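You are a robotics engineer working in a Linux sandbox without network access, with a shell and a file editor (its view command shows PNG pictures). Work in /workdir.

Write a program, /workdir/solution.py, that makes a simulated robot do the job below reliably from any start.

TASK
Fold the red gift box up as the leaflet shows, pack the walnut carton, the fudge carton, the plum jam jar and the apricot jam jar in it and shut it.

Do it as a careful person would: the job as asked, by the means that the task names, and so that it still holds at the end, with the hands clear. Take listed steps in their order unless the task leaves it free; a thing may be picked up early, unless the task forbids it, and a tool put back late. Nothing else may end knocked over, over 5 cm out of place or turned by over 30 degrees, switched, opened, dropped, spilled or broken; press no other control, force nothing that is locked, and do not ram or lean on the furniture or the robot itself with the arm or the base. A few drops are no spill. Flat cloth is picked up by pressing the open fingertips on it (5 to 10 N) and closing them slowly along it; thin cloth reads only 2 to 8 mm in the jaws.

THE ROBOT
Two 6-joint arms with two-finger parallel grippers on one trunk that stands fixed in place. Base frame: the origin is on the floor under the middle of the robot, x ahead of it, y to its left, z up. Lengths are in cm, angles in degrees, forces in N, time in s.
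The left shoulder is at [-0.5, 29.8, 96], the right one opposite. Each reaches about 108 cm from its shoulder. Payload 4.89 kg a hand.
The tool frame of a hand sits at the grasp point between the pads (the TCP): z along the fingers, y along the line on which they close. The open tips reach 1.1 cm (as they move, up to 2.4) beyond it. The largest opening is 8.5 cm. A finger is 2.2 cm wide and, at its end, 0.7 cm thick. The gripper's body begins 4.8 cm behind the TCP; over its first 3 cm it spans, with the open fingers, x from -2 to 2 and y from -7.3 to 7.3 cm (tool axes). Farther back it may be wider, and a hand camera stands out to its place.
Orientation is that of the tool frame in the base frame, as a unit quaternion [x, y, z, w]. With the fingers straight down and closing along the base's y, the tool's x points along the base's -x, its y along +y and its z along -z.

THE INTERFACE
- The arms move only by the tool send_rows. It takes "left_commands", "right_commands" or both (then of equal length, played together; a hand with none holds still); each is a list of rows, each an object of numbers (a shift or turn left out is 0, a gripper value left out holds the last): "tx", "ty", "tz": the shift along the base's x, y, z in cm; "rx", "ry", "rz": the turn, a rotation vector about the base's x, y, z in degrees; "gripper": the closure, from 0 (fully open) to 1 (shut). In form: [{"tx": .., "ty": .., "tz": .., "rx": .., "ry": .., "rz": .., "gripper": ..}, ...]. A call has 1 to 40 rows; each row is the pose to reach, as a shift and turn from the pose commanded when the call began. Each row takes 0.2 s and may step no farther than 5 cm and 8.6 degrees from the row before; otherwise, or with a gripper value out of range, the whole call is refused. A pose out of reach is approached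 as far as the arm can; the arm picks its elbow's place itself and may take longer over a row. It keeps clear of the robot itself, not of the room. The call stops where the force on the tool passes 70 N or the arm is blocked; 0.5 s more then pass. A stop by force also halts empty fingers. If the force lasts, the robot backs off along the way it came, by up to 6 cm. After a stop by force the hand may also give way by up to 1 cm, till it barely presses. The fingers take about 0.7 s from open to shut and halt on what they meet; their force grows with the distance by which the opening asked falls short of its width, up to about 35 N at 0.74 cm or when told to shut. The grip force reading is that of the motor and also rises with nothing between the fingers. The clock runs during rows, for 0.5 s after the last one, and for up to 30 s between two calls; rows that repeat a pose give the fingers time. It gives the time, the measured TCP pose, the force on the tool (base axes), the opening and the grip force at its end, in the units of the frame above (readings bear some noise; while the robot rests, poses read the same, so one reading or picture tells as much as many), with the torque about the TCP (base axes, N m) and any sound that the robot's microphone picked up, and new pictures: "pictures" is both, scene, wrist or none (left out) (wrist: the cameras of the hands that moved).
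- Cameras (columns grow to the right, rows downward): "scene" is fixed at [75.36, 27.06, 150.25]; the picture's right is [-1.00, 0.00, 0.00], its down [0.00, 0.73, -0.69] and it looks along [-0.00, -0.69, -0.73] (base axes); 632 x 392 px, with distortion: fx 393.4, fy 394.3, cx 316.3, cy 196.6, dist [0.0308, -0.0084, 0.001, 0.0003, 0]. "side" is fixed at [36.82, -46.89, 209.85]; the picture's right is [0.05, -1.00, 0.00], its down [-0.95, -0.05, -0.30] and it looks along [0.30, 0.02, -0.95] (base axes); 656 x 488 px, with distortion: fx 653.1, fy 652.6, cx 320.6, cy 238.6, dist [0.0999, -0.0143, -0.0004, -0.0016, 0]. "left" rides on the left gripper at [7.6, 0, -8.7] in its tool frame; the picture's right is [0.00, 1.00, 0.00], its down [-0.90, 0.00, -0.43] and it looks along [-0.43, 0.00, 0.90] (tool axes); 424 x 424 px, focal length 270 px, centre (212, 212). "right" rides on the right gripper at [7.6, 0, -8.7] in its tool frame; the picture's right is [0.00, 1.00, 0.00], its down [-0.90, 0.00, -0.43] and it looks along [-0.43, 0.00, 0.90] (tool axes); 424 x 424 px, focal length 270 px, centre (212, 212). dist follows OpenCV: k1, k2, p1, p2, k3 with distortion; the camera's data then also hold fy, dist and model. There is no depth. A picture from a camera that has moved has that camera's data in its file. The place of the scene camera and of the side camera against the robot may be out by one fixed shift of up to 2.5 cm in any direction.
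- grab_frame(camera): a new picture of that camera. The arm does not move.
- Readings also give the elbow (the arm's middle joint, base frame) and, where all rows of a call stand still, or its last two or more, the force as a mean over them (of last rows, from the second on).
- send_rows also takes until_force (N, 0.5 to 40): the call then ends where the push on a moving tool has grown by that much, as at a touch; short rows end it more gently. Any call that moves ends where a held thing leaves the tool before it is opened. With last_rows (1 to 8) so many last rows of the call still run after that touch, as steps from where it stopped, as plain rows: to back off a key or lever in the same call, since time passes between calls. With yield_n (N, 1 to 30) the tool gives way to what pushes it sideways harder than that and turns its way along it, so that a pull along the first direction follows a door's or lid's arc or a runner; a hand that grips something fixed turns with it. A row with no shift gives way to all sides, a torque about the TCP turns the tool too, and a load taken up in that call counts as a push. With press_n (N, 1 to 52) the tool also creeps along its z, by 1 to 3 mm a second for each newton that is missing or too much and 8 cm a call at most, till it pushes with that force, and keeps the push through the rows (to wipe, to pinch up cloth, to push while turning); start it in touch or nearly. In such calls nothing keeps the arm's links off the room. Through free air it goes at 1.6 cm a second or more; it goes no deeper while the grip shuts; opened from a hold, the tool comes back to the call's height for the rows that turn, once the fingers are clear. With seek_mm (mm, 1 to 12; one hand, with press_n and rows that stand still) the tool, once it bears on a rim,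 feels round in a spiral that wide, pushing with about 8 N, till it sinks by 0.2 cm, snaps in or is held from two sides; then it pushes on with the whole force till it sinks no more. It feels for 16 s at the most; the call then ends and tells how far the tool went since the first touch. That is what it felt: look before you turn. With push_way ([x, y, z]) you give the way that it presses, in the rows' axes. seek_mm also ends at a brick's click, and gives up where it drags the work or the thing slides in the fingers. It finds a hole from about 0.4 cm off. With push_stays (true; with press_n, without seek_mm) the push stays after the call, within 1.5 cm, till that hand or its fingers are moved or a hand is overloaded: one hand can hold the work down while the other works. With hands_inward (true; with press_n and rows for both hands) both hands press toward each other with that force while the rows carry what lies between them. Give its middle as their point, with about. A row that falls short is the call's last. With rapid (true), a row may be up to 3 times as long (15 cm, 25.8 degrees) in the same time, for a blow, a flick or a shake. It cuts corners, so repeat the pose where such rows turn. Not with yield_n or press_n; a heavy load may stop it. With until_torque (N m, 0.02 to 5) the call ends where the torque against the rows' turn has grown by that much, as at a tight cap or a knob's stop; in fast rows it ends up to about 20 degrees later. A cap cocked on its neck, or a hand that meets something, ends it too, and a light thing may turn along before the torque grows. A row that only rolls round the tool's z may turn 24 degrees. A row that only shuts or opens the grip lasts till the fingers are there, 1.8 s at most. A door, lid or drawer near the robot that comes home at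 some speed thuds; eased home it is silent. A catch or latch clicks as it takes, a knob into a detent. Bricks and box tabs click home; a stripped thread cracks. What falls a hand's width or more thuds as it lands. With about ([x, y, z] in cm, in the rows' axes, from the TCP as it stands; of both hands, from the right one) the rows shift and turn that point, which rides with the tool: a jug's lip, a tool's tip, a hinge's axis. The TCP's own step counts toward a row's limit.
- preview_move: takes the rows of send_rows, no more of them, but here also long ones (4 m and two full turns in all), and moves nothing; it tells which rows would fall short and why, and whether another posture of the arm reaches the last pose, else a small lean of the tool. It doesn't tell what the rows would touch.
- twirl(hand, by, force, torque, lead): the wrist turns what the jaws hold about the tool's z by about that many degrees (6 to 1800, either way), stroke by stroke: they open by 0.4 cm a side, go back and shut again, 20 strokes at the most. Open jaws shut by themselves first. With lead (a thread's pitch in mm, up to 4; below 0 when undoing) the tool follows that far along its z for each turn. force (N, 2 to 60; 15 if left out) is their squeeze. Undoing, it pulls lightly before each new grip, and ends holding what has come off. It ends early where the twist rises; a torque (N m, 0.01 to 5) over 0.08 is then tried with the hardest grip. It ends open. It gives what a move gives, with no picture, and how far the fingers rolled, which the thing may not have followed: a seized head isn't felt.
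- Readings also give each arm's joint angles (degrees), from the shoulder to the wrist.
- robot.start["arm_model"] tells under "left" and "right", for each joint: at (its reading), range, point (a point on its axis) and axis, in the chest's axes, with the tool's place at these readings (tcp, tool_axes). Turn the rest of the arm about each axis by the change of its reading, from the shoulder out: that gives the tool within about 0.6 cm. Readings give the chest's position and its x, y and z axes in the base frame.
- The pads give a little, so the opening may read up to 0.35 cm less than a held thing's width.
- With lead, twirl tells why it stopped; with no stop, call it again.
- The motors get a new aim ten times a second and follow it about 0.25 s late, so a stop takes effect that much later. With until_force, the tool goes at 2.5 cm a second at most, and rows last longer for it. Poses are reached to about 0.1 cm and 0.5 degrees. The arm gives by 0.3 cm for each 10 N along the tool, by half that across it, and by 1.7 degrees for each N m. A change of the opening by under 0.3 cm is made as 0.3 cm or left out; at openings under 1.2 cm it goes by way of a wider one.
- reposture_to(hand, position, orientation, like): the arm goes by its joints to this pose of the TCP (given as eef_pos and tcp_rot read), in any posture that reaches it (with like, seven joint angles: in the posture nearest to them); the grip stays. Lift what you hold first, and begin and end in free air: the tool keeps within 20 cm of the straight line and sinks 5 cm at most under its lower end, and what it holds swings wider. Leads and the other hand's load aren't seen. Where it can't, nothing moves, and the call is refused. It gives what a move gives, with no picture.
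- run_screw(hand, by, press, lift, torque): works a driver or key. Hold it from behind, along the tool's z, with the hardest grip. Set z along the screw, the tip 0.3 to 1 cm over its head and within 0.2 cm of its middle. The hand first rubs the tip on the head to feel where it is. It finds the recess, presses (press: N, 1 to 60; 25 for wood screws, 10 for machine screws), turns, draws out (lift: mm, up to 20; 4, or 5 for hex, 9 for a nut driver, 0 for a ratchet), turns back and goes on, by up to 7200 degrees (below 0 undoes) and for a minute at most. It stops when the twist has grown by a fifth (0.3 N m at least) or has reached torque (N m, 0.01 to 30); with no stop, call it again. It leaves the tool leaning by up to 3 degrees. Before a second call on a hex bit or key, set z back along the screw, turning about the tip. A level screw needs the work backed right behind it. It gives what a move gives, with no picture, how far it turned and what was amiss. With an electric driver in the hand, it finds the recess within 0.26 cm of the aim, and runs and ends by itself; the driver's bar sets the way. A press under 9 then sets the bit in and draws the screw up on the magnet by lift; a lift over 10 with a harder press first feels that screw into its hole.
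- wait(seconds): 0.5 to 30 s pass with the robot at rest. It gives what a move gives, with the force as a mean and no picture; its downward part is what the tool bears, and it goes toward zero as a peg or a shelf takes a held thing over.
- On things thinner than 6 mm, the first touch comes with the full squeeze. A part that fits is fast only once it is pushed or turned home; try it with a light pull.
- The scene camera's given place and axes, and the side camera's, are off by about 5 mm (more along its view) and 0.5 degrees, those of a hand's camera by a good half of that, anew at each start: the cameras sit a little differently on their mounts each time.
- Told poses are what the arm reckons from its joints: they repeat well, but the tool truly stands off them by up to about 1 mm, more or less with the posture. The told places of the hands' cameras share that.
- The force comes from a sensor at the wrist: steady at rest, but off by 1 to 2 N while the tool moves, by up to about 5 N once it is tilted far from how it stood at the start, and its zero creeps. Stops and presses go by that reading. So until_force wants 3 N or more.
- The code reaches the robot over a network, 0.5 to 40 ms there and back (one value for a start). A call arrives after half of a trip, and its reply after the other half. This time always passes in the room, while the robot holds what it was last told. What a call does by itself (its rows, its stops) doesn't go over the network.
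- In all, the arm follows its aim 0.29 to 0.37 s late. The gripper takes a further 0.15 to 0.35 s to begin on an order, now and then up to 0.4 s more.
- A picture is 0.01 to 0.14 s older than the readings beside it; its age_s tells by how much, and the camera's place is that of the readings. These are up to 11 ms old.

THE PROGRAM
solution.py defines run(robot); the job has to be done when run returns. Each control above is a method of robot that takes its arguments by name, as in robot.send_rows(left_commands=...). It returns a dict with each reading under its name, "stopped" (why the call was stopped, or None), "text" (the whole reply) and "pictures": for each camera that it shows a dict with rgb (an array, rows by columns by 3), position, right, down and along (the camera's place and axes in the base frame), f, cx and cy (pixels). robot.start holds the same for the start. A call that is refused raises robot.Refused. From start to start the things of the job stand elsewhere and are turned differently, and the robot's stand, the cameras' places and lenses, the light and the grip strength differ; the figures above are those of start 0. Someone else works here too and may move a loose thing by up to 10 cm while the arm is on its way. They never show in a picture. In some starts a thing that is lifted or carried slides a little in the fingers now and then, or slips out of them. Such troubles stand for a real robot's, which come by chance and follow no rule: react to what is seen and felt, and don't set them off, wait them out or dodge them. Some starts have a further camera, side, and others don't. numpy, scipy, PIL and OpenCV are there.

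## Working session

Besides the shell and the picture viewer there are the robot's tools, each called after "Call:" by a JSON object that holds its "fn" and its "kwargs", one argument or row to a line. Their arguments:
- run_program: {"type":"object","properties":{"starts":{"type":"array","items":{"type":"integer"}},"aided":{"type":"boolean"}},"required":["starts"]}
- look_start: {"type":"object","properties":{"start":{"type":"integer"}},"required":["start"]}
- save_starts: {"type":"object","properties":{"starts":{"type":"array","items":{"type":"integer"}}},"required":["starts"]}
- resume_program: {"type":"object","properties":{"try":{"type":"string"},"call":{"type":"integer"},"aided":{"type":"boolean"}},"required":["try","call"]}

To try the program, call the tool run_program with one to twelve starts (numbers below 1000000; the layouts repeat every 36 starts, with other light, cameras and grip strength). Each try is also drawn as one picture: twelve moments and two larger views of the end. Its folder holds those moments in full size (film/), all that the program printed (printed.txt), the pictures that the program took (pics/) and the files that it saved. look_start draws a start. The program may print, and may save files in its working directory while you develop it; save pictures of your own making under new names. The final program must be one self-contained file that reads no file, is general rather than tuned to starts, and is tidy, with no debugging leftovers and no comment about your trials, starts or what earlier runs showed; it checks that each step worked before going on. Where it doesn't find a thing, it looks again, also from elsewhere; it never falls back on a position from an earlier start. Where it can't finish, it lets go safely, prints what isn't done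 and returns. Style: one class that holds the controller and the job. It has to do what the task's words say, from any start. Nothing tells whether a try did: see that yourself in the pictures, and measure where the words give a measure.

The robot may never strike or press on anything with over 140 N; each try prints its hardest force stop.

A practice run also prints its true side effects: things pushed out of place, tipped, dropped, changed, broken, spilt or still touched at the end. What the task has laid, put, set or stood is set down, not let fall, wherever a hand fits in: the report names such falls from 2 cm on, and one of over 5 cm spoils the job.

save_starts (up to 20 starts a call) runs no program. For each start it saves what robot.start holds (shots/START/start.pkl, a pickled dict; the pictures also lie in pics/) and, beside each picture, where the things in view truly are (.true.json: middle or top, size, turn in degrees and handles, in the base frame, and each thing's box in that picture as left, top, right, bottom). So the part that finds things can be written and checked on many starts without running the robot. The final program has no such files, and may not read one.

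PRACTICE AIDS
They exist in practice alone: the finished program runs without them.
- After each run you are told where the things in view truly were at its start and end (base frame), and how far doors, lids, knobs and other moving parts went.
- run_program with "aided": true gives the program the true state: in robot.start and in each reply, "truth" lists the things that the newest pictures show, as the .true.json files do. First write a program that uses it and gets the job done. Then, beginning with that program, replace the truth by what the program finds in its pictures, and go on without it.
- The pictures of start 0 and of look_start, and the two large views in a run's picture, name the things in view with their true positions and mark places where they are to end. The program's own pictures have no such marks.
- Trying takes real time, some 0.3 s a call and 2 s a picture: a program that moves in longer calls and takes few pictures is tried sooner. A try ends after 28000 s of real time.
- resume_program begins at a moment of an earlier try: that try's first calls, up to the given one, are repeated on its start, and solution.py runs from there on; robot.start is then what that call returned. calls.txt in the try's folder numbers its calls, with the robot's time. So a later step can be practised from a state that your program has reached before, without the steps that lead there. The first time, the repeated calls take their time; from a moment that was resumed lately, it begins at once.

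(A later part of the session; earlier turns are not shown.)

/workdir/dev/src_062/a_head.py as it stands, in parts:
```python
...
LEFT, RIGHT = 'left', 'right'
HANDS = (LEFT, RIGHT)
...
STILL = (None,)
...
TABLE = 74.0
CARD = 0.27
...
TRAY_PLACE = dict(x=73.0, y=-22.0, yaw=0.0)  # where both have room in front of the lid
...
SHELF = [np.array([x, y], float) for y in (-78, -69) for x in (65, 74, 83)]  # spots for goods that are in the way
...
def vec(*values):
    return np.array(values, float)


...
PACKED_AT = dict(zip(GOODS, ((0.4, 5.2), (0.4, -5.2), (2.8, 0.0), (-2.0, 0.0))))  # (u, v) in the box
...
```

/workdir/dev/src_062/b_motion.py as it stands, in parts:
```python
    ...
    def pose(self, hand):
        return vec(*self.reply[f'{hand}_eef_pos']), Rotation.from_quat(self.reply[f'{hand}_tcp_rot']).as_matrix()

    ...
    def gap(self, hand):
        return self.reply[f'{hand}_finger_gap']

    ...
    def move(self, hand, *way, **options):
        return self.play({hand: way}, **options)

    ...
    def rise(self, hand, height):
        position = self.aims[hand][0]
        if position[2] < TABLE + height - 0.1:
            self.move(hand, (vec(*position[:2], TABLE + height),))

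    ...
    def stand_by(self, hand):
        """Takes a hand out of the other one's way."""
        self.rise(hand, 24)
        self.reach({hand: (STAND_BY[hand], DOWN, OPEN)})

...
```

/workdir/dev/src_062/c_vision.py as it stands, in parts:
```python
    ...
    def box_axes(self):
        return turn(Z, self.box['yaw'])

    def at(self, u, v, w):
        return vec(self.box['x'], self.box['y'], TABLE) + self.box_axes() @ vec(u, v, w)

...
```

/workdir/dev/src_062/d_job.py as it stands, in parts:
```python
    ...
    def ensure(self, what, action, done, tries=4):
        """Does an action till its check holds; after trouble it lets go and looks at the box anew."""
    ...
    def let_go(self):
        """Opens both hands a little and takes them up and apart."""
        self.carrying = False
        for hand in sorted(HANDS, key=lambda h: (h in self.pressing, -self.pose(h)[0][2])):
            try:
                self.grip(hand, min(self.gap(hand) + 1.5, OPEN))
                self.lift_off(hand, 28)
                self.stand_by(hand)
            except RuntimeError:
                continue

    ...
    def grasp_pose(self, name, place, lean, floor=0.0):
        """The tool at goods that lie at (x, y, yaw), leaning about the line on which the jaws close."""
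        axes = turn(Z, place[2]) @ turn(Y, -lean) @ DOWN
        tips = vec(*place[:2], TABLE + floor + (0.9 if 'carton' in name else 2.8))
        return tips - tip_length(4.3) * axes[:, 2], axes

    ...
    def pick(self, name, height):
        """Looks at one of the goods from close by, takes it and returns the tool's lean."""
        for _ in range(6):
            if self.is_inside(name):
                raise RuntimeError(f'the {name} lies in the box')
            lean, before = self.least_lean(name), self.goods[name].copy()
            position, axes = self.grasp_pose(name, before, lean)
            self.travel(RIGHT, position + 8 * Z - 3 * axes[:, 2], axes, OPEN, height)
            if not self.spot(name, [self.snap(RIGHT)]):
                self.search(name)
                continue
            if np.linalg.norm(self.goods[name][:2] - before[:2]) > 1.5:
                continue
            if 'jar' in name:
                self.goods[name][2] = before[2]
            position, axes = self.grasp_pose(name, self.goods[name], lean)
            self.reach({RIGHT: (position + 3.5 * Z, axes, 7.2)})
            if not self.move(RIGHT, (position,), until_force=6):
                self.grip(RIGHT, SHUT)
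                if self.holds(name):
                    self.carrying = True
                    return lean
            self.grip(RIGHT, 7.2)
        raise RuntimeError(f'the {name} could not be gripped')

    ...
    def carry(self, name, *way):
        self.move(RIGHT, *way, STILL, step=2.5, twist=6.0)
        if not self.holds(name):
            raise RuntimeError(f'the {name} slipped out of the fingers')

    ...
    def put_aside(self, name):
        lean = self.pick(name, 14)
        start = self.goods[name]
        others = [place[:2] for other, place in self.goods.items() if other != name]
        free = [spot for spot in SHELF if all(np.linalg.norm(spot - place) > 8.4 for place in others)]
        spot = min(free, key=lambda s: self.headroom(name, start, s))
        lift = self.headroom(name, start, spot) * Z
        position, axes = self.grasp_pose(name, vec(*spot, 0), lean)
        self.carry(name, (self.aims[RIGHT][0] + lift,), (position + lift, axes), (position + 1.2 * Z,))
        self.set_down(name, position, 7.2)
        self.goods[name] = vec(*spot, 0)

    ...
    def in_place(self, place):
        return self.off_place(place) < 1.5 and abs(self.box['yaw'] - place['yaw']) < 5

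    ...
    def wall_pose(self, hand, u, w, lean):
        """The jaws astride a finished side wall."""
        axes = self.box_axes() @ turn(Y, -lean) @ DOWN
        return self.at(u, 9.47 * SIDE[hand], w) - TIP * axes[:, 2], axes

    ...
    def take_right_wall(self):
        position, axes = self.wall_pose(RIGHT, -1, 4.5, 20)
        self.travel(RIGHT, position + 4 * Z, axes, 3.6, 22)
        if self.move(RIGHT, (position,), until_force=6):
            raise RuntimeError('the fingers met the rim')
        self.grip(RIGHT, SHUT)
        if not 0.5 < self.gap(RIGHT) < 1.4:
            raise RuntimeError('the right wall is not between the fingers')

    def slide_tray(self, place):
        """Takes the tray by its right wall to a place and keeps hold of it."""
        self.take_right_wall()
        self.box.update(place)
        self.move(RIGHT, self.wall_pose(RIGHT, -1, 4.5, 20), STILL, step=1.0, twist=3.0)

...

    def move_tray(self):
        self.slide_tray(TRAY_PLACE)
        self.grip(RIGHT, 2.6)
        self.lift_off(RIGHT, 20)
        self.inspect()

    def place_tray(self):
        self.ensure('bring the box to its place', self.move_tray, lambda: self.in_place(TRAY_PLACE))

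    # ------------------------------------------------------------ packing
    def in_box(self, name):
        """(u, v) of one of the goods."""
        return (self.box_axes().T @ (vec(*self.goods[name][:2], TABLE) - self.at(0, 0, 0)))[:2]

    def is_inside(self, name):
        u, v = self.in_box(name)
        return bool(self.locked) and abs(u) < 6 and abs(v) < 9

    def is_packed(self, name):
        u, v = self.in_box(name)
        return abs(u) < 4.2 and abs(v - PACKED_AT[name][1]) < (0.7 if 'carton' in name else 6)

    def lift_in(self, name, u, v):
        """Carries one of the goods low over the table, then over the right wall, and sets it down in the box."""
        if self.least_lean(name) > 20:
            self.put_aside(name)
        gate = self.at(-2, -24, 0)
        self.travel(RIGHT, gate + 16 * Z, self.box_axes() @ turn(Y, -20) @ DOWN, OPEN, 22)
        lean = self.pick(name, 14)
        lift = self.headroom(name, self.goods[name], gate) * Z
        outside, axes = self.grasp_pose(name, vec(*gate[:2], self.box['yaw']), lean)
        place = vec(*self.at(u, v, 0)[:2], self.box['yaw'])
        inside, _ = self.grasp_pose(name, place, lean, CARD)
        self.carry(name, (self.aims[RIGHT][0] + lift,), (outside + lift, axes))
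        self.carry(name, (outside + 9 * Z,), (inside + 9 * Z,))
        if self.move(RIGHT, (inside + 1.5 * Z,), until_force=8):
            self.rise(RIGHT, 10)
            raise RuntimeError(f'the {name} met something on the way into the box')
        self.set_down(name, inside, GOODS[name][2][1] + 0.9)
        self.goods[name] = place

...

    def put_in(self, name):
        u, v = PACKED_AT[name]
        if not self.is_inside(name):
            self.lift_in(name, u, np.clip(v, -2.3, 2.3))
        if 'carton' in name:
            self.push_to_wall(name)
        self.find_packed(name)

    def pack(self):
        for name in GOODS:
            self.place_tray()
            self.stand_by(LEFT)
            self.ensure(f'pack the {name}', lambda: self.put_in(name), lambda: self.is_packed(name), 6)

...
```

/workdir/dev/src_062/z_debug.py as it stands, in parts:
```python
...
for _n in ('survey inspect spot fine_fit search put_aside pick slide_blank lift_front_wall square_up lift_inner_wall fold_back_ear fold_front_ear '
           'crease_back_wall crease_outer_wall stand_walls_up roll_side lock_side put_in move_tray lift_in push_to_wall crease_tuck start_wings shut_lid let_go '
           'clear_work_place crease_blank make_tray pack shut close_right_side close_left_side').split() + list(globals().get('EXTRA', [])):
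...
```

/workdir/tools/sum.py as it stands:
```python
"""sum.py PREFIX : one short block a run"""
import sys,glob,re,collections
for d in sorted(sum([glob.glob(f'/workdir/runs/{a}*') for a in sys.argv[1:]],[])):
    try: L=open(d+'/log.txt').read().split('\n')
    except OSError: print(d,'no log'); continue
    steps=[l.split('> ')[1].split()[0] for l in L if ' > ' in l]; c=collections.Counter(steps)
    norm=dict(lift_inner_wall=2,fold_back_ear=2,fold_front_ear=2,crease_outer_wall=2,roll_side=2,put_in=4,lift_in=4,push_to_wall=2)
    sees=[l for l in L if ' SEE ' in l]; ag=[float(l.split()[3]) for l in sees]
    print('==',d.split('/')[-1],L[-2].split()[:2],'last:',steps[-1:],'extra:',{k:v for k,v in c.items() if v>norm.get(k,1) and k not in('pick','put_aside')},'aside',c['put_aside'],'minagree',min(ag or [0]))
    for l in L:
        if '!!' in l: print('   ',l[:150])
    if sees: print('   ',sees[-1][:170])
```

View /workdir/start0/pics/000_scene.png

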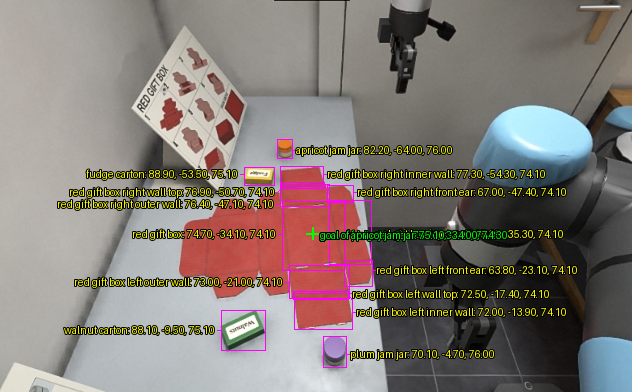

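```bash
cd /workdir; python3 tools/sum.py 062; grep -n "STOP" runs/062*/log.txt | grep -v "changed by" | cut -c1-260
```

```text
== 062_start108 ['#563', '1012s'] last: ['shut_lid'] extra: {'slide_blank': 2, 'lock_side': 2, 'put_in': 5, 'lift_in': 5} aside 2 minagree 0.71
    #392 719s !! lift_in the load slipped out of the fingers
    #561 1007s SEE 0.90 [ 73.39 -21.93   0.31] ([73.3, -22.0], 0.0) lid=96/91 t=84/88 lw=86/88 rw=97/89
== 062_start109 ['#568', '985s'] last: ['shut_lid'] extra: {'slide_blank': 2, 'lock_side': 2, 'put_in': 5, 'lift_in': 5} aside 3 minagree 0.77
    #397 696s !! lift_in the load slipped out of the fingers
    #566 980s SEE 0.80 [ 73.39 -22.4   -0.65] ([73.4, -22.3], -1.0) lid=95/91 t=84/88 lw=77/88 rw=96/89
== 062_start110 ['#592', '1077s'] last: ['shut_lid'] extra: {'lift_front_wall': 2, 'let_go': 2, 'lock_side': 2, 'put_in': 5, 'lift_in': 5} aside 3 minagree 0.77
    #73 128s !! lift_front_wall the arm met something
    #408 763s !! lift_in the load slipped out of the fingers
    #590 1072s SEE 0.92 [ 73.35 -22.1    0.68] ([73.3, -22.0], 0.0) lid=85/91 t=95/88 lw=83/88 rw=96/89
== 062_start111 ['#557', '991s'] last: ['shut_lid'] extra: {'slide_blank': 2, 'lock_side': 2} aside 3 minagree 0.73
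    #555 986s SEE 0.75 [ 73.2  -22.05  -0.98] ([73.1, -22.0], -1.0) lid=93/91 t=85/88 lw=85/88 rw=96/89
== 062_start112 ['#546', '999s'] last: ['shut_lid'] extra: {'slide_blank': 2, 'lock_side': 2} aside 3 minagree 0.74
    #544 994s SEE 0.92 [ 73.23 -22.16   0.98] ([73.2, -22.1], 0.0) lid=96/91 t=84/88 lw=85/88 rw=103/89
== 062_start114 ['#523', '970s'] last: ['shut_lid'] extra: {'lock_side': 2} aside 3 minagree 0.7
    #521 965s SEE 0.86 [ 73.31 -21.97  -0.53] ([73.3, -22.0], -1.0) lid=94/91 t=85/88 lw=86/88 rw=96/89
== 062_start115 ['#522', '948s'] last: ['shut_lid'] extra: {'lock_side': 2} aside 3 minagree 0.74
    #520 942s SEE 0.93 [ 73.64 -22.08   0.27] ([73.4, -22.0], 0.0) lid=95/91 t=84/88 lw=83/88 rw=96/89
== 062_start118 ['#525', '951s'] last: ['shut_lid'] extra: {'lock_side': 2} aside 2 minagree 0.73
    #523 945s SEE 0.87 [ 73.44 -22.23   0.23] ([73.3, -22.1], 0.0) lid=94/91 t=84/89 lw=85/88 rw=98/89
runs/062_start108/log.txt:92:#82 135s   .  l[3] [ 76.63 -18.81  85.24] F[ 0.9 -0.6 -1.2] g4.22 STOP stopped in row 3 (left hand): the held thing left the tool; the commanded pose is now the 
runs/062_start108/log.txt:131:#120 204s   .  r[2] [ 68.61 -27.65  76.63] F[0.7 0.9 1.3] g5.29 STOP stopped in row 2 (right hand): the held thing left the tool; the commanded pose is now the
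runs/062_start108/log.txt:157:#145 249s   .  r[2] [ 76.76 -27.62  76.64] F[1.5 1.1 3. ] g5.14 STOP stopped in row 2 (right hand): the held thing left the tool; the commanded pose is now the
runs/062_start108/log.txt:159:#146 250s   .  r[1] [ 76.97 -27.4   77.24] F[0.4 0.9 1.7] g4.29 STOP stopped in row 1 (right hand): the held thing left the tool; the commanded pose is now the
runs/062_start108/log.txt:180:#166 287s   .  r[2] [ 69.29 -27.91  76.76] F[0.9 1.1 2.9] g4.22 STOP stopped in row 2 (right hand): the held thing left the tool; the commanded pose is now the
runs/062_start108/log.txt:203:#188 323s   .  l[2] [ 68.78 -18.7   76.68] F[-1.   0.9  3.2] g4.29 STOP stopped in row 2 (left hand): the held thing left the tool; the commanded pose is now the 
runs/062_start108/log.txt:230:#214 370s   .  l[3] [ 77.09 -18.95  85.19] F[ 0.8 -0.5 -1.8] g4.29 STOP stopped in row 3 (left hand): the held thing left the tool; the commanded pose is now the 
runs/062_start108/log.txt:250:#233 406s   .  l[2] [ 69.69 -18.48  76.72] F[-0.3  0.2  1.2] g4.07 STOP stopped in row 2 (left hand): the held thing left the tool; the commanded pose is now the 
runs/062_start108/log.txt:271:#253 449s   .  l[5] [ 67.29 -19.77  83.6 ] F[ 0.4 -1.  -1. ] g0.81 STOP stopped in row 3 (left hand): the held thing left the tool; the commanded pose is now the 
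runs/062_start108/log.txt:290:#271 490s   .  r[7] [ 68.79 -36.44  86.16] F[0.7 0.4 0.9] g1.85 (lF[-4.  2. 38.]) STOP stopped in row 6 (right hand): the held thing left the tool; the commanded pose is now the
runs/062_start108/log.txt:314:#294 536s   .  l[7] [ 68.86 -11.02  86.56] F[ 0.1 -0.2  0.7] g0.33 (rF[-6.  1. 39.]) STOP stopped in row 5 (left hand): the held thing left the tool; the commanded pose is now the 
runs/062_start108/log.txt:320:#299 542s   .  r[2] [ 67.44 -26.05  76.93] F[1.7 0.5 2.5] g0.81 STOP stopped in row 2 (right hand): the held thing left the tool; the commanded pose is now the
runs/062_start108/log.txt:351:#327 607s   .  r[5] [ 69.42 -32.4   78.67] F[ 1.5  1.1 -1.3] g1.48 (lF[-0.  1. 19.]) STOP stopped in row 5 (right hand): the held thing left the tool; the commanded pose is now the
runs/062_start108/log.txt:360:#335 626s   .  l[2] [ 68.44 -13.6   81.61] F[-1.   0.6  5.3] g8.03 STOP stopped in row 2 (left hand): the held thing left the tool; the commanded pose is now the 
runs/062_start108/log.txt:373:#345 647s   .  l[36] [ 70.06 -14.95  78.7 ] F[-0.3  1.5  0.6] g3.63 STOP stopped in row 36 (left hand): the held thing left the tool; the commanded pose is now the
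runs/062_start108/log.txt:377:#347 651s   .  l[5] [ 69.83 -13.62  78.72] F[ 1.  -1.5  0.6] g1.41 STOP stopped in row 5 (left hand): the held thing left the tool; the commanded pose is now the 
runs/062_start108/log.txt:382:#351 657s   . {'press_n': 15} l[7] [ 69.86 -13.53  78.21] F[1.4 0.5 0.5] g1.04 STOP stopped in row 3 (left hand): the held thing left the tool; the commanded pose is now the 
runs/062_start108/log.txt:425:#392 719s   .  r[16] [ 71.21 -37.41  86.12] F[ 0.9  0.8 -1.7] g0.0 STOP stopped in row 8 (right hand): the held thing left the tool; the commanded pose is now the
runs/062_start108/log.txt:602:#555 1000s   .  l[3] [ 72.16 -10.75  88.83] F[ 0.4 -0.6 -0.8] g7.07 STOP stopped in row 3 (left hand): the held thing left the tool; the commanded pose is now the 
runs/062_start109/log.txt:102:#91 146s   .  l[3] [ 77.49 -20.95  85.33] F[-0.6  0.3  0.5] g4.21 STOP stopped in row 3 (left hand): the held thing left the tool; the commanded pose is now the 
runs/062_start109/log.txt:141:#129 211s   .  r[3] [ 68.43 -27.67  84.39] F[-1.9 -0.6  1.2] g4.21 STOP stopped in row 3 (right hand): the held thing left the tool; the commanded pose is now the
runs/062_start109/log.txt:166:#153 253s   .  r[3] [ 76.53 -27.48  85.17] F[-1.3 -0.7  1.2] g4.25 STOP stopped in row 3 (right hand): the held thing left the tool; the commanded pose is now the
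runs/062_start109/log.txt:184:#170 285s   .  r[2] [ 68.88 -27.88  76.77] F[-1.  -1.   1.6] g4.25 STOP stopped in row 2 (right hand): the held thing left the tool; the commanded pose is now the
runs/062_start109/log.txt:209:#194 321s   .  l[2] [ 68.45 -18.61  76.7 ] F[-2.1  1.5  3.9] g4.1 STOP stopped in row 2 (left hand): the held thing left the tool; the commanded pose is now the 
runs/062_start109/log.txt:235:#219 366s   .  l[3] [ 76.48 -18.75  85.43] F[-0.9  0.3  0.9] g4.25 STOP stopped in row 3 (left hand): the held thing left the tool; the commanded pose is now the 
runs/062_start109/log.txt:255:#238 400s   .  l[2] [ 68.98 -18.35  76.72] F[-2.1  1.   4.4] g4.07 STOP stopped in row 2 (left hand): the held thing left the tool; the commanded pose is now the 
runs/062_start109/log.txt:291:#273 478s   .  r[7] [ 68.02 -35.05  86.47] F[ 0.  -0.7  0.7] g1.22 (lF[-8.  4. 41.]) STOP stopped in row 5 (right hand): the held thing left the tool; the commanded pose is now the
runs/062_start109/log.txt:315:#296 522s   .  l[7] [ 68.32 -10.29  86.39] F[-0.3  0.4  0.7] g1.33 (rF[-7. -2. 40.]) STOP stopped in row 5 (left hand): the held thing left the tool; the commanded pose is now the 
runs/062_start109/log.txt:321:#301 528s   .  r[2] [ 66.75 -25.86  76.88] F[-0.2 -0.4  1. ] g0.22 STOP stopped in row 2 (right hand): the held thing left the tool; the commanded pose is now the
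runs/062_start109/log.txt:350:#328 584s   .  r[2] [ 68.58 -32.14  78.3 ] F[ 1.6 -1.6 -0.3] g1.37 (lF[-4.  1. 21.]) STOP stopped in row 2 (right hand): the held thing left the tool; the commanded pose is now the
runs/062_start109/log.txt:355:#331 588s   .  r[5] [ 68.37 -32.22  78.64] F[-1.8 -0.6 -1.4] g1.3 (lF[-3.  0. 19.]) STOP stopped in row 5 (right hand): the held thing left the tool; the commanded pose is now the
runs/062_start109/log.txt:361:#336 594s   . {'press_n': 15} r[7] [ 68.41 -32.27  78.37] F[-1.5 -1.5 -1.8] g1.01 (lF[-4.  3. 20.]) STOP stopped in row 3 (right hand): the held thing left the tool; the commanded pose is now the
runs/062_start109/log.txt:369:#343 612s   .  l[2] [ 67.7  -13.5   81.51] F[-0.5  0.6  4.9] g8.14 STOP stopped in row 2 (left hand): the held thing left the tool; the commanded pose is now the 
runs/062_start109/log.txt:381:#352 632s   .  l[2] [ 69.59 -13.91  78.36] F[0.1 3.3 1.9] g2.3 STOP stopped in row 2 (left hand): the held thing left the tool; the commanded pose is now the 
runs/062_start109/log.txt:385:#354 636s   .  l[5] [ 69.39 -13.61  78.56] F[-0.7  1.9 -0.5] g1.51 STOP stopped in row 5 (left hand): the held thing left the tool; the commanded pose is now the 
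runs/062_start109/log.txt:430:#397 696s   .  r[12] [ 69.04 -51.05  78.82] F[-0.2 -1.   0.6] g0.0 STOP stopped in row 9 (right hand): the held thing left the tool; the commanded pose is now the
runs/062_start109/log.txt:598:#551 950s   . {'until_force': 20} r[17] [ 68.62 -22.15  87.32] F[-3.4 -2.5  1.2] g3.71 (lF[-5.  2. 38.]) STOP stopped in row 16 (right hand): the held thing left the tool; the commanded pose is now th
runs/062_start109/log.txt:607:#559 973s   .  l[2] [ 72.07 -10.87  82.18] F[-0.8  1.3  5.8] g6.08 STOP stopped in row 2 (left hand): the held thing left the tool; the commanded pose is now the 
runs/062_start110/log.txt:83:#73 128s   .  r[20] [ 61.56 -19.56  79.81] F[-0.8  0.3 -0.9] g0.0 (lF[-2.  2.  8.]) STOP stopped in row 19 (left hand): the force on the tool passed its limit at 70 N (the reading
runs/062_start110/log.txt:112:#100 176s   .  l[3] [ 79.18 -21.04  85.34] F[0.3 0.2 0.2] g4.25 STOP stopped in row 3 (left hand): the held thing left the tool; the commanded pose is now the 
runs/062_start110/log.txt:153:#140 247s   .  r[2] [ 68.46 -27.75  76.7 ] F[3.2 1.5 3.2] g4.64 STOP stopped in row 2 (right hand): the held thing left the tool; the commanded pose is now the
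runs/062_start110/log.txt:181:#167 295s   .  r[3] [ 76.77 -27.63  85.17] F[2.4 1.6 1.8] g4.29 STOP stopped in row 3 (right hand): the held thing left the tool; the commanded pose is now the
runs/062_start110/log.txt:199:#184 328s   .  r[2] [ 69.16 -27.94  76.78] F[2.  2.3 3.7] g4.25 STOP stopped in row 2 (right hand): the held thing left the tool; the commanded pose is now the
runs/062_start110/log.txt:225:#209 368s   .  l[3] [ 68.61 -18.61  85.48] F[-0.1  0.7 -0.5] g4.25 STOP stopped in row 3 (left hand): the held thing left the tool; the commanded pose is now the 
runs/062_start110/log.txt:249:#232 412s   .  l[2] [ 76.86 -18.89  76.84] F[-0.8  2.   4.5] g4.29 STOP stopped in row 2 (left hand): the held thing left the tool; the commanded pose is now the 
runs/062_start110/log.txt:270:#252 449s   .  l[2] [ 69.23 -18.58  76.83] F[-0.9  1.2  3.3] g4.33 STOP stopped in row 2 (left hand): the held thing left the tool; the commanded pose is now the 
runs/062_start110/log.txt:306:#287 529s   .  r[7] [ 68.1  -34.6   86.57] F[0.9 0.1 0.6] g1.29 (lF[-6.  3. 39.]) STOP stopped in row 5 (right hand): the held thing left the tool; the commanded pose is now the
runs/062_start110/log.txt:313:#293 537s   .  l[5] [ 67.03 -19.21  84.86] F[ 0.   0.1 -0.5] g0.7 STOP stopped in row 3 (left hand): the held thing left the tool; the commanded pose is now the 
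runs/062_start110/log.txt:333:#312 578s   .  r[2] [ 67.   -26.05  76.91] F[1.3 1.  0.8] g1.33 STOP stopped in row 2 (right hand): the held thing left the tool; the commanded pose is now the
runs/062_start110/log.txt:362:#339 641s   .  r[2] [ 69.04 -31.98  78.39] F[ 0.1 -4.7  2.9] g2.22 (lF[ 0.  0. 19.]) STOP stopped in row 2 (right hand): the held thing left the tool; the commanded pose is now the
runs/062_start110/log.txt:370:#345 651s   . {'press_n': 15} r[7] [ 68.65 -32.56  78.45] F[-1.1  0.3  0.1] g0.97 (lF[-5. -0. 17.]) STOP stopped in row 2 (right hand): the held thing left the tool; the commanded pose is now the
runs/062_start110/log.txt:395:#366 700s   . {'press_n': 30} l[35] [ 69.6  -13.71  77.6 ] F[-2.4  0.3  5.2] g1.01 STOP stopped in row 4 (left hand): the held thing left the tool; the commanded pose is now the 
runs/062_start110/log.txt:397:#367 701s   . {'press_n': 30} l[31] [ 69.74 -13.76  77.62] F[-3.3  1.1  4.5] g1.01 STOP stopped in row 4 (left hand): the held thing left the tool; the commanded pose is now the 
runs/062_start110/log.txt:399:#368 702s   . {'press_n': 30} l[27] [ 69.78 -13.8   77.62] F[-1.7  1.1  3.1] g1.01 STOP stopped in row 4 (left hand): the held thing left the tool; the commanded pose is now the 
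runs/062_start110/log.txt:441:#408 763s   .  r[16] [ 71.44 -35.19  86.09] F[ 0.4 -0.3  0.5] g1.95 STOP stopped in row 9 (right hand): the held thing left the tool; the commanded pose is now the
runs/062_start110/log.txt:629:#584 1065s   .  l[3] [ 72.08 -10.89  89.77] F[-0.5  0.6 -1.4] g6.94 STOP stopped in row 3 (left hand): the held thing left the tool; the commanded pose is now the 
runs/062_start111/log.txt:111:#103 161s   .  l[3] [ 76.82 -19.31  85.12] F[ 1.6 -0.2 -2.1] g4.28 STOP stopped in row 3 (left hand): the held thing left the tool; the commanded pose is now the 
runs/062_start111/log.txt:152:#143 230s   .  r[3] [ 68.37 -27.67  85.13] F[ 0.1  0.4 -1.2] g4.32 STOP stopped in row 3 (right hand): the held thing left the tool; the commanded pose is now the
runs/062_start111/log.txt:177:#167 273s   .  r[3] [ 76.56 -27.65  85.  ] F[ 0.2  0.3 -1.2] g4.21 STOP stopped in row 3 (right hand): the held thing left the tool; the commanded pose is now the
runs/062_start111/log.txt:198:#187 308s   .  r[3] [ 68.87 -28.05  85.07] F[ 0.1  0.4 -1.6] g4.21 STOP stopped in row 3 (right hand): the held thing left the tool; the commanded pose is now the
runs/062_start111/log.txt:221:#209 343s   .  l[3] [ 68.44 -18.81  85.46] F[ 1.5 -0.5 -1.2] g4.21 STOP stopped in row 3 (left hand): the held thing left the tool; the commanded pose is now the 
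runs/062_start111/log.txt:246:#233 388s   .  l[2] [ 76.64 -18.98  76.76] F[1.6 2.1 3.6] g4.23 STOP stopped in row 2 (left hand): the held thing left the tool; the commanded pose is now the 
runs/062_start111/log.txt:268:#254 425s   .  l[3] [ 69.   -18.63  85.49] F[ 1.5 -1.  -0.9] g4.16 STOP stopped in row 3 (left hand): the held thing left the tool; the commanded pose is now the 
runs/062_start111/log.txt:305:#290 504s   .  r[7] [ 67.95 -34.98  86.46] F[-0.2  0.3 -0.8] g1.29 (lF[-6.  3. 40.]) STOP stopped in row 5 (right hand): the held thing left the tool; the commanded pose is now the
runs/062_start111/log.txt:329:#313 550s   .  l[7] [ 68.43 -11.57  86.51] F[ 0.5  0.3 -0.3] g1.31 (rF[-7.  1. 40.]) STOP stopped in row 5 (left hand): the held thing left the tool; the commanded pose is now the 
runs/062_start111/log.txt:335:#318 556s   .  r[2] [ 66.73 -26.26  76.91] F[1.  0.5 2. ] g0.76 STOP stopped in row 2 (right hand): the held thing left the tool; the commanded pose is now the
runs/062_start111/log.txt:366:#346 617s   .  r[5] [ 68.54 -32.71  78.61] F[-0.2 -1.1  0. ] g1.4 (lF[-0.  2. 20.]) STOP stopped in row 5 (right hand): the held thing left the tool; the commanded pose is now the
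runs/062_start111/log.txt:375:#354 635s   .  l[2] [ 67.92 -13.75  81.71] F[ 1.  -0.4  3.1] g8.0 STOP stopped in row 2 (left hand): the held thing left the tool; the commanded pose is now the 
runs/062_start111/log.txt:389:#365 657s   .  l[2] [ 69.42 -14.18  78.57] F[ 0.3  0.6 -0.1] g1.84 STOP stopped in row 2 (left hand): the held thing left the tool; the commanded pose is now the 
runs/062_start111/log.txt:393:#367 660s   .  l[5] [ 69.06 -14.04  78.65] F[ 1.8  0.4 -0.7] g1.52 STOP stopped in row 5 (left hand): the held thing left the tool; the commanded pose is now the 
runs/062_start111/log.txt:398:#371 667s   . {'press_n': 15} l[7] [ 69.2  -13.85  77.71] F[ 1.6  1.1 -1. ] g1.03 STOP stopped in row 7 (left hand): the held thing left the tool; the commanded pose is now the  TEXT heard: click, click
runs/062_start111/log.txt:400:#372 669s   . {'press_n': 15} l[1] [ 69.24 -13.89  78.12] F[ 1.8  2.4 -1.3] g0.99 STOP stopped in row 1 (left hand): the held thing left the tool; the commanded pose is now the 
runs/062_start111/log.txt:587:#546 976s   .  l[2] [ 72.33 -10.66  82.04] F[2.5 0.  0.8] g6.97 STOP stopped in row 2 (left hand): the held thing left the tool; the commanded pose is now the 
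runs/062_start112/log.txt:103:#92 154s   .  l[3] [ 77.2  -20.23  85.27] F[-1.   2.4 -0.8] g4.25 STOP stopped in row 3 (left hand): the held thing left the tool; the commanded pose is now the 
runs/062_start112/log.txt:145:#133 226s   .  r[3] [ 68.47 -27.74  84.12] F[ 1.2 -0.5  0.6] g4.25 STOP stopped in row 3 (right hand): the held thing left the tool; the commanded pose is now the
runs/062_start112/log.txt:172:#159 272s   .  r[2] [ 76.68 -27.74  76.71] F[-0.6 -1.2  5.2] g4.37 STOP stopped in row 2 (right hand): the held thing left the tool; the commanded pose is now the
runs/062_start112/log.txt:191:#177 307s   .  r[2] [ 69.45 -28.06  76.75] F[ 1.1 -0.7  1.9] g4.25 STOP stopped in row 2 (right hand): the held thing left the tool; the commanded pose is now the
runs/062_start112/log.txt:216:#201 346s   .  l[2] [ 68.92 -18.69  76.71] F[-1.   4.3  4.5] g4.29 STOP stopped in row 2 (left hand): the held thing left the tool; the commanded pose is now the 
runs/062_start112/log.txt:241:#225 391s   .  l[2] [ 77.15 -19.16  76.7 ] F[-1.   2.5  2. ] g4.29 STOP stopped in row 2 (left hand): the held thing left the tool; the commanded pose is now the 
runs/062_start112/log.txt:260:#243 426s   .  l[2] [ 69.7  -18.6   76.74] F[-0.8  2.3 -0.7] g4.29 STOP stopped in row 2 (left hand): the held thing left the tool; the commanded pose is now the 
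runs/062_start112/log.txt:279:#261 466s   .  l[5] [ 66.97 -19.8   83.77] F[-1.1  2.  -1.1] g0.74 STOP stopped in row 3 (left hand): the held thing left the tool; the commanded pose is now the 
runs/062_start112/log.txt:300:#281 508s   .  l[5] [ 67.23 -19.18  84.11] F[-1.   1.8 -0.9] g0.86 STOP stopped in row 3 (left hand): the held thing left the tool; the commanded pose is now the 
runs/062_start112/log.txt:317:#297 544s   .  l[7] [68.7  -9.86 86.25] F[0.  1.2 0.1] g1.36 (rF[-7. -0. 39.]) STOP stopped in row 6 (left hand): the held thing left the tool; the commanded pose is now the 
runs/062_start112/log.txt:323:#302 550s   .  r[2] [ 67.09 -26.01  76.86] F[0.4 0.1 0.7] g0.74 STOP stopped in row 2 (right hand): the held thing left the tool; the commanded pose is now the
runs/062_start112/log.txt:374:#350 642s   . {'press_n': 30} r[35] [ 68.44 -32.63  77.56] F[-0.7  0.1  4.1] g1.05 (lF[-2.  0. 20.]) STOP stopped in row 4 (right hand): the held thing left the tool; the commanded pose is now the
runs/062_start112/log.txt:380:#355 655s   .  l[4] [ 68.34 -13.39  87.37] F[-0.5  0.  -0.5] g7.92 STOP stopped in row 3 (left hand): the held thing left the tool; the commanded pose is now the 
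runs/062_start112/log.txt:391:#363 674s   .  l[2] [ 70.34 -14.11  78.48] F[0.1 2.3 1.1] g2.15 STOP stopped in row 2 (left hand): the held thing left the tool; the commanded pose is now the 
runs/062_start112/log.txt:580:#538 987s   .  l[3] [ 71.85 -10.91  88.77] F[-0.6  1.1 -1.3] g6.98 STOP stopped in row 3 (left hand): the held thing left the tool; the commanded pose is now the 
runs/062_start114/log.txt:88:#78 136s   .  l[2] [ 76.53 -19.35  76.66] F[-2.5  2.6  3. ] g4.28 STOP stopped in row 2 (left hand): the held thing left the tool; the commanded pose is now the 
runs/062_start114/log.txt:132:#121 211s   .  r[2] [ 68.35 -27.68  76.74] F[0.4 1.8 2.1] g4.25 STOP stopped in row 2 (right hand): the held thing left the tool; the commanded pose is now the
runs/062_start114/log.txt:160:#148 260s   .  r[2] [ 76.5  -27.57  76.72] F[-0.1  2.2  3.8] g4.25 STOP stopped in row 2 (right hand): the held thing left the tool; the commanded pose is now the
runs/062_start114/log.txt:180:#167 295s   .  r[3] [ 68.91 -27.99  84.26] F[-0.2  1.5  1.7] g4.15 STOP stopped in row 3 (right hand): the held thing left the tool; the commanded pose is now the
runs/062_start114/log.txt:204:#190 332s   .  l[3] [ 68.49 -18.57  84.52] F[-1.   0.2 -0.4] g4.2 STOP stopped in row 3 (left hand): the held thing left the tool; the commanded pose is now the 
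runs/062_start114/log.txt:229:#214 376s   .  l[3] [ 76.55 -18.81  85.36] F[-1.4  0.3 -0.2] g4.15 STOP stopped in row 3 (left hand): the held thing left the tool; the commanded pose is now the 
runs/062_start114/log.txt:247:#231 410s   .  l[2] [ 68.99 -18.34  76.68] F[-2.9  3.3  6.5] g4.33 STOP stopped in row 2 (left hand): the held thing left the tool; the commanded pose is now the 
runs/062_start114/log.txt:304:#287 533s   .  l[7] [ 68.59 -10.74  86.38] F[-0.5  0.5  0.1] g1.32 (rF[-8. -1. 40.]) STOP stopped in row 5 (left hand): the held thing left the tool; the commanded pose is now the 
runs/062_start114/log.txt:310:#292 540s   .  r[2] [ 66.95 -25.91  76.87] F[1.2 1.4 3. ] g0.8 STOP stopped in row 2 (right hand): the held thing left the tool; the commanded pose is now the
runs/062_start114/log.txt:338:#318 600s   .  r[36] [ 69.05 -31.05  78.66] F[1.4 0.3 0.3] g3.67 (lF[-2.  2. 19.]) STOP stopped in row 36 (right hand): the held thing left the tool; the commanded pose is now th
runs/062_start114/log.txt:343:#321 605s   .  r[5] [ 68.72 -32.47  78.67] F[-0.9 -0.8 -0.1] g1.52 (lF[-1.  2. 19.]) STOP stopped in row 5 (right hand): the held thing left the tool; the commanded pose is now the
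runs/062_start114/log.txt:349:#326 613s   . {'press_n': 15} r[7] [ 68.68 -32.5   78.28] F[-1.5 -4.3 -0.6] g1.0 (lF[-3.  3. 21.]) STOP stopped in row 3 (right hand): the held thing left the tool; the commanded pose is now the
runs/062_start114/log.txt:356:#332 628s   .  l[4] [ 68.19 -13.38  83.93] F[-0.3 -0.2 -0.1] g7.92 STOP stopped in row 3 (left hand): the held thing left the tool; the commanded pose is now the 
runs/062_start114/log.txt:371:#343 651s   .  l[5] [ 69.88 -13.5   78.7 ] F[-0.2  0.4  0. ] g1.45 STOP stopped in row 5 (left hand): the held thing left the tool; the commanded pose is now the 
runs/062_start114/log.txt:556:#515 958s   .  l[3] [ 72.25 -10.71  88.93] F[-0.9  0.2  0.3] g6.88 STOP stopped in row 3 (left hand): the held thing left the tool; the commanded pose is now the 
runs/062_start115/log.txt:92:#82 136s   .  l[3] [ 77.17 -19.59  85.29] F[-0.7  0.5  0.7] g4.28 STOP stopped in row 3 (left hand): the held thing left the tool; the commanded pose is now the 
runs/062_start115/log.txt:133:#122 205s   .  r[3] [ 68.58 -27.84  84.17] F[0.2 0.3 0. ] g4.28 STOP stopped in row 3 (right hand): the held thing left the tool; the commanded pose is now the
runs/062_start115/log.txt:158:#146 248s   .  r[3] [ 76.67 -27.7   84.93] F[-0.5  1.1  0. ] g4.25 STOP stopped in row 3 (right hand): the held thing left the tool; the commanded pose is now the
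runs/062_start115/log.txt:177:#164 282s   .  r[3] [ 69.08 -28.06  84.19] F[ 0.   0.9 -0.5] g4.28 STOP stopped in row 3 (right hand): the held thing left the tool; the commanded pose is now the
runs/062_start115/log.txt:202:#188 320s   .  l[3] [ 68.63 -18.72  85.57] F[-0.8  0.2  0.6] g4.28 STOP stopped in row 3 (left hand): the held thing left the tool; the commanded pose is now the 
runs/062_start115/log.txt:225:#210 362s   .  l[2] [ 76.95 -19.16  76.74] F[0.  0.9 2.7] g4.28 STOP stopped in row 2 (left hand): the held thing left the tool; the commanded pose is now the 
runs/062_start115/log.txt:245:#229 398s   .  l[3] [ 69.16 -18.57  85.52] F[-0.6  0.3  0.6] g4.32 STOP stopped in row 3 (left hand): the held thing left the tool; the commanded pose is now the 
runs/062_start115/log.txt:288:#271 486s   .  l[5] [ 66.99 -19.12  84.25] F[0.1 0.8 0.2] g0.85 STOP stopped in row 3 (left hand): the held thing left the tool; the commanded pose is now the 
runs/062_start115/log.txt:310:#292 529s   .  r[2] [ 66.85 -25.96  76.91] F[-0.6  0.   0.7] g1.5 STOP stopped in row 2 (right hand): the held thing left the tool; the commanded pose is now the
runs/062_start115/log.txt:350:#329 606s   .  l[4] [ 68.17 -13.53  88.01] F[-0.9 -0.2 -0.9] g7.96 (rF[-2.  2. 16.]) STOP stopped in row 3 (left hand): the held thing left the tool; the commanded pose is now the 
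runs/062_start115/log.txt:361:#337 625s   .  l[2] [ 69.82 -14.39  78.47] F[-0.9  0.9  0.5] g2.18 STOP stopped in row 2 (left hand): the held thing left the tool; the commanded pose is now the 
runs/062_start115/log.txt:369:#343 635s   . {'press_n': 30} l[35] [ 69.65 -14.05  77.51] F[-0.3  1.3  3.5] g1.05 STOP stopped in row 8 (left hand): the held thing left the tool; the commanded pose is now the 
runs/062_start115/log.txt:371:#344 636s   . {'press_n': 30} l[27] [ 69.8  -14.1   77.54] F[-1.4  1.8  2.9] g1.05 STOP stopped in row 3 (left hand): the held thing left the tool; the commanded pose is now the 
runs/062_start115/log.txt:554:#514 936s   .  l[3] [ 72.36 -10.83  88.9 ] F[-0.5 -0.1 -0.4] g7.0 STOP stopped in row 3 (left hand): the held thing left the tool; the commanded pose is now the 
runs/062_start118/log.txt:93:#85 138s   .  l[3] [ 77.21 -20.87  85.21] F[ 0.5  0.  -0.7] g4.16 STOP stopped in row 3 (left hand): the held thing left the tool; the commanded pose is now the 
runs/062_start118/log.txt:133:#124 206s   .  r[3] [ 68.42 -27.7   84.2 ] F[-0.3  0.   0. ] g4.24 STOP stopped in row 3 (right hand): the held thing left the tool; the commanded pose is now the
runs/062_start118/log.txt:157:#147 248s   .  r[3] [ 76.61 -27.69  85.02] F[-0.3  0.   0.3] g4.12 STOP stopped in row 3 (right hand): the held thing left the tool; the commanded pose is now the
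runs/062_start118/log.txt:175:#164 280s   .  r[2] [ 68.95 -28.04  76.65] F[-0.3  0.2  0.2] g5.24 STOP stopped in row 2 (right hand): the held thing left the tool; the commanded pose is now the
runs/062_start118/log.txt:201:#189 319s   .  l[3] [ 68.59 -18.75  84.6 ] F[ 1.8  0.  -0.2] g4.16 STOP stopped in row 3 (left hand): the held thing left the tool; the commanded pose is now the 
runs/062_start118/log.txt:226:#213 363s   .  l[3] [ 76.64 -18.98  85.22] F[ 1.6 -0.5 -0.9] g4.28 STOP stopped in row 3 (left hand): the held thing left the tool; the commanded pose is now the 
runs/062_start118/log.txt:245:#231 396s   .  l[3] [ 69.07 -18.48  84.55] F[ 1.  -0.3 -0.5] g4.16 STOP stopped in row 3 (left hand): the held thing left the tool; the commanded pose is now the 
runs/062_start118/log.txt:303:#288 519s   .  l[7] [68.32 -9.18 86.15] F[ 1.2 -0.5 -0.1] g1.24 (rF[-6.  1. 40.]) STOP stopped in row 6 (left hand): the held thing left the tool; the commanded pose is now the 
runs/062_start118/log.txt:310:#294 526s   .  r[5] [ 66.71 -25.96  83.82] F[-0.3 -0.4 -0.2] g0.72 STOP stopped in row 3 (right hand): the held thing left the tool; the commanded pose is now the
runs/062_start118/log.txt:340:#321 584s   .  r[5] [ 68.31 -32.44  78.79] F[ 1.3  2.8 -0.7] g1.48 (lF[ 0. -0. 20.]) STOP stopped in row 5 (right hand): the held thing left the tool; the commanded pose is now the
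runs/062_start118/log.txt:349:#329 604s   .  l[2] [ 67.7  -13.44  81.72] F[-1.1  1.4  7.4] g8.04 STOP stopped in row 2 (left hand): the held thing left the tool; the commanded pose is now the 
runs/062_start118/log.txt:361:#338 624s   .  l[2] [ 69.25 -14.1   78.36] F[0.2 2.2 2.9] g2.24 STOP stopped in row 2 (left hand): the held thing left the tool; the commanded pose is now the 
runs/062_start118/log.txt:368:#343 632s   . {'press_n': 15} l[7] [ 69.18 -13.72  77.71] F[-0.7  3.6  2. ] g1.04 STOP stopped in row 4 (left hand): the held thing left the tool; the commanded pose is now the  TEXT heard: click, click
runs/062_start118/log.txt:370:#344 634s   . {'press_n': 15} l[3] [ 69.05 -13.72  77.6 ] F[-0.3  1.7  1.8] g0.96 STOP stopped in row 3 (left hand): the held thing left the tool; the commanded pose is now the 
runs/062_start118/log.txt:556:#517 939s   .  l[3] [ 72.12 -11.    88.99] F[ 1.2 -0.3 -0.3] g6.84 STOP stopped in row 3 (left hand): the held thing left the tool; the commanded pose is now the 
```

```bash
cd /workdir; python3 - <<'E'
import re
p='src/d_job.py'; s=open(p).read()
def rep(a,b):
    global s
    assert s.count(a)==1,(s.count(a),a)
    s=s.replace(a,b)
rep('''        """Opens both hands a little and takes them up and apart."""
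        self.carrying = False
        for hand in sorted(HANDS, key=lambda h: (h in self.pressing, -self.pose(h)[0][2])):
            try:
                self.grip''','''        """Sets down what is carried, opens both hands a little and takes them up and apart."""
        loaded, self.carrying = self.carrying and self.gap(RIGHT) > 3.5, False
        for hand in sorted(HANDS, key=lambda h: (h in self.pressing, -self.pose(h)[0][2])):
            try:
                if loaded and hand == RIGHT:
                    self.move(hand, (vec(*self.pose(hand)[0][:2], TABLE + 2.6),), until_force=4, step=0.4)
                self.grip''')
rep('''            if self.is_inside(name):
                raise RuntimeError(f'the {name} lies in the box')
''','''            if self.is_near_box(name):
                raise RuntimeError(f'the {name} lies too near the walls of the box')
''')
rep('''        spot = min(free, key''','''        if not free:
            raise RuntimeError(f'there is no free spot for the {name}')
        spot = min(free, key''')
rep('''        lean = self.pick(name, 14)
        start = self.goods[name]
        others = [place[:2] for other, place in self.goods.items() if other != name]
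        free = [spot for spot in SHELF if all(np.linalg.norm(spot - place) > 8.4 for place in others)]
        if not free:
            raise RuntimeError(f'there is no free spot for the {name}')
''','''        others = [place[:2] for other, place in self.goods.items() if other != name]
        free = [spot for spot in SHELF if all(np.linalg.norm(spot - place) > 8.4 for place in others)]
        if not free:
            raise RuntimeError(f'there is no free spot for the {name}')
        lean = self.pick(name, 14)
        start = self.goods[name]
''')
rep("position, axes = self.wall_pose(RIGHT, -1, 4.5, 20)","position, axes = self.wall_pose(RIGHT, -1, 4.8, 20)")
rep("self.move(RIGHT, self.wall_pose(RIGHT, -1, 4.5, 20), STILL","self.move(RIGHT, self.wall_pose(RIGHT, -1, 4.8, 20), STILL")
rep('''    def move_tray(self):
        self.slide_tray(TRAY_PLACE)
''','''    def move_tray(self, place):
        self.slide_tray(place)
''')
rep('''    def place_tray(self):
        self.ensure('bring the box to its place', self.move_tray, lambda: self.in_place(TRAY_PLACE))
''','''    def place_tray(self, place=TRAY_PLACE):
        self.ensure('bring the box to its place', lambda: self.move_tray(place), lambda: self.in_place(place))
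        self.stand_by(LEFT)
''')
rep('''    def is_packed(self, name):''','''    def is_near_box(self, name):
        """Whether the walls or the lid leave the open hand no room at one of the goods."""
        u, v = self.in_box(name)
        return bool(self.locked) and abs(u) < 16 and abs(v) < (18 if u < 0 else 22.5)

    def is_packed(self, name):''')
rep('''        outside, axes = self.grasp_pose(name, vec(*gate[:2], self.box['yaw']), lean)
        place = vec(*self.at(u, v, 0)[:2], self.box['yaw'])
        inside, _ = self.grasp_pose(name, place, lean, CARD)
        self.carry(name, (self.aims[RIGHT][0] + lift,), (outside + lift, axes))
        self.carry(name, (outside + 9 * Z,), (inside + 9 * Z,))
        if self.move(RIGHT, (inside + 1.5 * Z,), until_force=8):
            self.rise(RIGHT, 10)
            raise''','''        outside, axes = self.grasp_pose(name, vec(*gate[:2], self.box['yaw']), lean)
        by_wall = outside + 5.5 * self.box_axes() @ Y
        place = vec(*self.at(u, v, 0)[:2], self.box['yaw'])
        inside, _ = self.grasp_pose(name, place, lean, CARD)
        self.carry(name, (self.aims[RIGHT][0] + lift,), (outside + lift, axes), (by_wall + lift,))
        self.carry(name, (by_wall + 9 * Z,), (inside + 9 * Z,))
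        if self.move(RIGHT, (inside + 1.5 * Z,), until_force=8):
            self.carry(name, (inside + 9 * Z,), (outside + 9 * Z,))
            raise''')
rep('''    def put_in(self, name):
        u, v = PACKED_AT[name]
        if not self.is_inside(name):
            self.lift_in''','''    def make_room(self, name):
        """Draws the box away from goods that lie against it, puts these aside and brings it back."""
        self.place_tray({**TRAY_PLACE, 'y': TRAY_PLACE['y'] - math.copysign(12, self.in_box(name)[1])})
        self.put_aside(name)

    def put_in(self, name):
        u, v = PACKED_AT[name]
        self.stand_by(LEFT)
        if not self.is_inside(name):
            if self.is_near_box(name):
                self.make_room(name)
            self.place_tray()
            self.lift_in''')
rep('''        """Draws the box away from goods that lie against it, puts these aside and brings it back."""''','''        """Draws the box away from goods that lie against it and puts these aside."""''')
rep('''            self.place_tray()
            self.stand_by(LEFT)
            self.ensure(f'pack''','''            self.ensure(f'pack''')
open(p,'w').write(s)
E
grep -n "'put_in\|put_in move_tray" src/z_debug.py | head -2; sed -i 's/put_in move_tray/put_in make_room move_tray/' src/z_debug.py; python3 tools/build.py; grep -n " > \(pack\|put_in\|lift_in\|shut\b\)" runs/062_start114/log.txt; cat dev/x1.py | head -20
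```

```text
63:           'crease_back_wall crease_outer_wall stand_walls_up roll_side lock_side put_in move_tray lift_in push_to_wall crease_tuck start_wings shut_lid let_go '
unused: set()
116:#105 183s > lift_inner_wall left
187:#173 302s > lift_inner_wall right
391:#362 681s > pack
405:#375 700s > put_in walnut carton
406:#375 700s > lift_in walnut carton 0.4 2.3
434:#401 741s > put_in fudge carton
435:#401 741s > lift_in fudge carton 0.4 -2.3
463:#427 782s > put_in plum jam jar
464:#427 782s > lift_in plum jam jar 2.8 0.0
487:#449 815s > put_in apricot jam jar
488:#449 815s > lift_in apricot jam jar -2.0 0.0
510:#470 848s > shut
g.pressing={LEFT:30}; self=g; hand=RIGHT
self.box.update(x=68.92,y=-23.19,yaw=-1.96)
C=('right','scene','left')
r.peek('start',cams=C)
self.aims[LEFT]=self.pushed_for(LEFT)
self.hold_down(LEFT,20)
r.peek('20',cams=C)
self.move(LEFT,(None,None,8.0),*[STILL]*5,press_n=20,push_way=[0,0,-1],push_stays=True); self.pressing[LEFT]=20
r.peek('opened',cams=C)
way = [self.side_pose(hand, 35, tips, SHUT, u=0.8) for tips in ((23, 3.8), (19.5, 3.8), (16.5, 6.3))]
self.move(hand,*way[1:],step=1.0,twist=5.0)
for ph in ([(55,3,17,1.8),(75,3,17,1.6),(90,5,17,1.5),(91,25,20,1.5),(91,50,20,1.7)],[(91,72,22,2.0),(91,88,25,2.5)],[(91,88,32,4.0),(91,88,42,5.0),(91,88,52,5.3)],[(91,68,82,5.5),(91,74,90,5.3)],[(91,78,96,5.0)]):
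    self.move(hand,*[self.book_pose(hand,*c) for c in ph],step=1.0,twist=5.0)
    r.peek(str(ph[-1]),cams=C)
self.move(hand, self.wall_pose(hand,2,2.7,35)); r.peek('leaned',cams=C)
self.grip(hand,SHUT); r.peek('shut',cams=C)
self.grip(hand,0.85); r.log(self.reply['right_grasp_force'])
r.peek('closed',cams=C)
for f in (20,35,50):
    self.press_down(hand,f); r.log(self.reply['right_grasp_force'])
```

```bash
cd /workdir; nproc
```

```text
2
```

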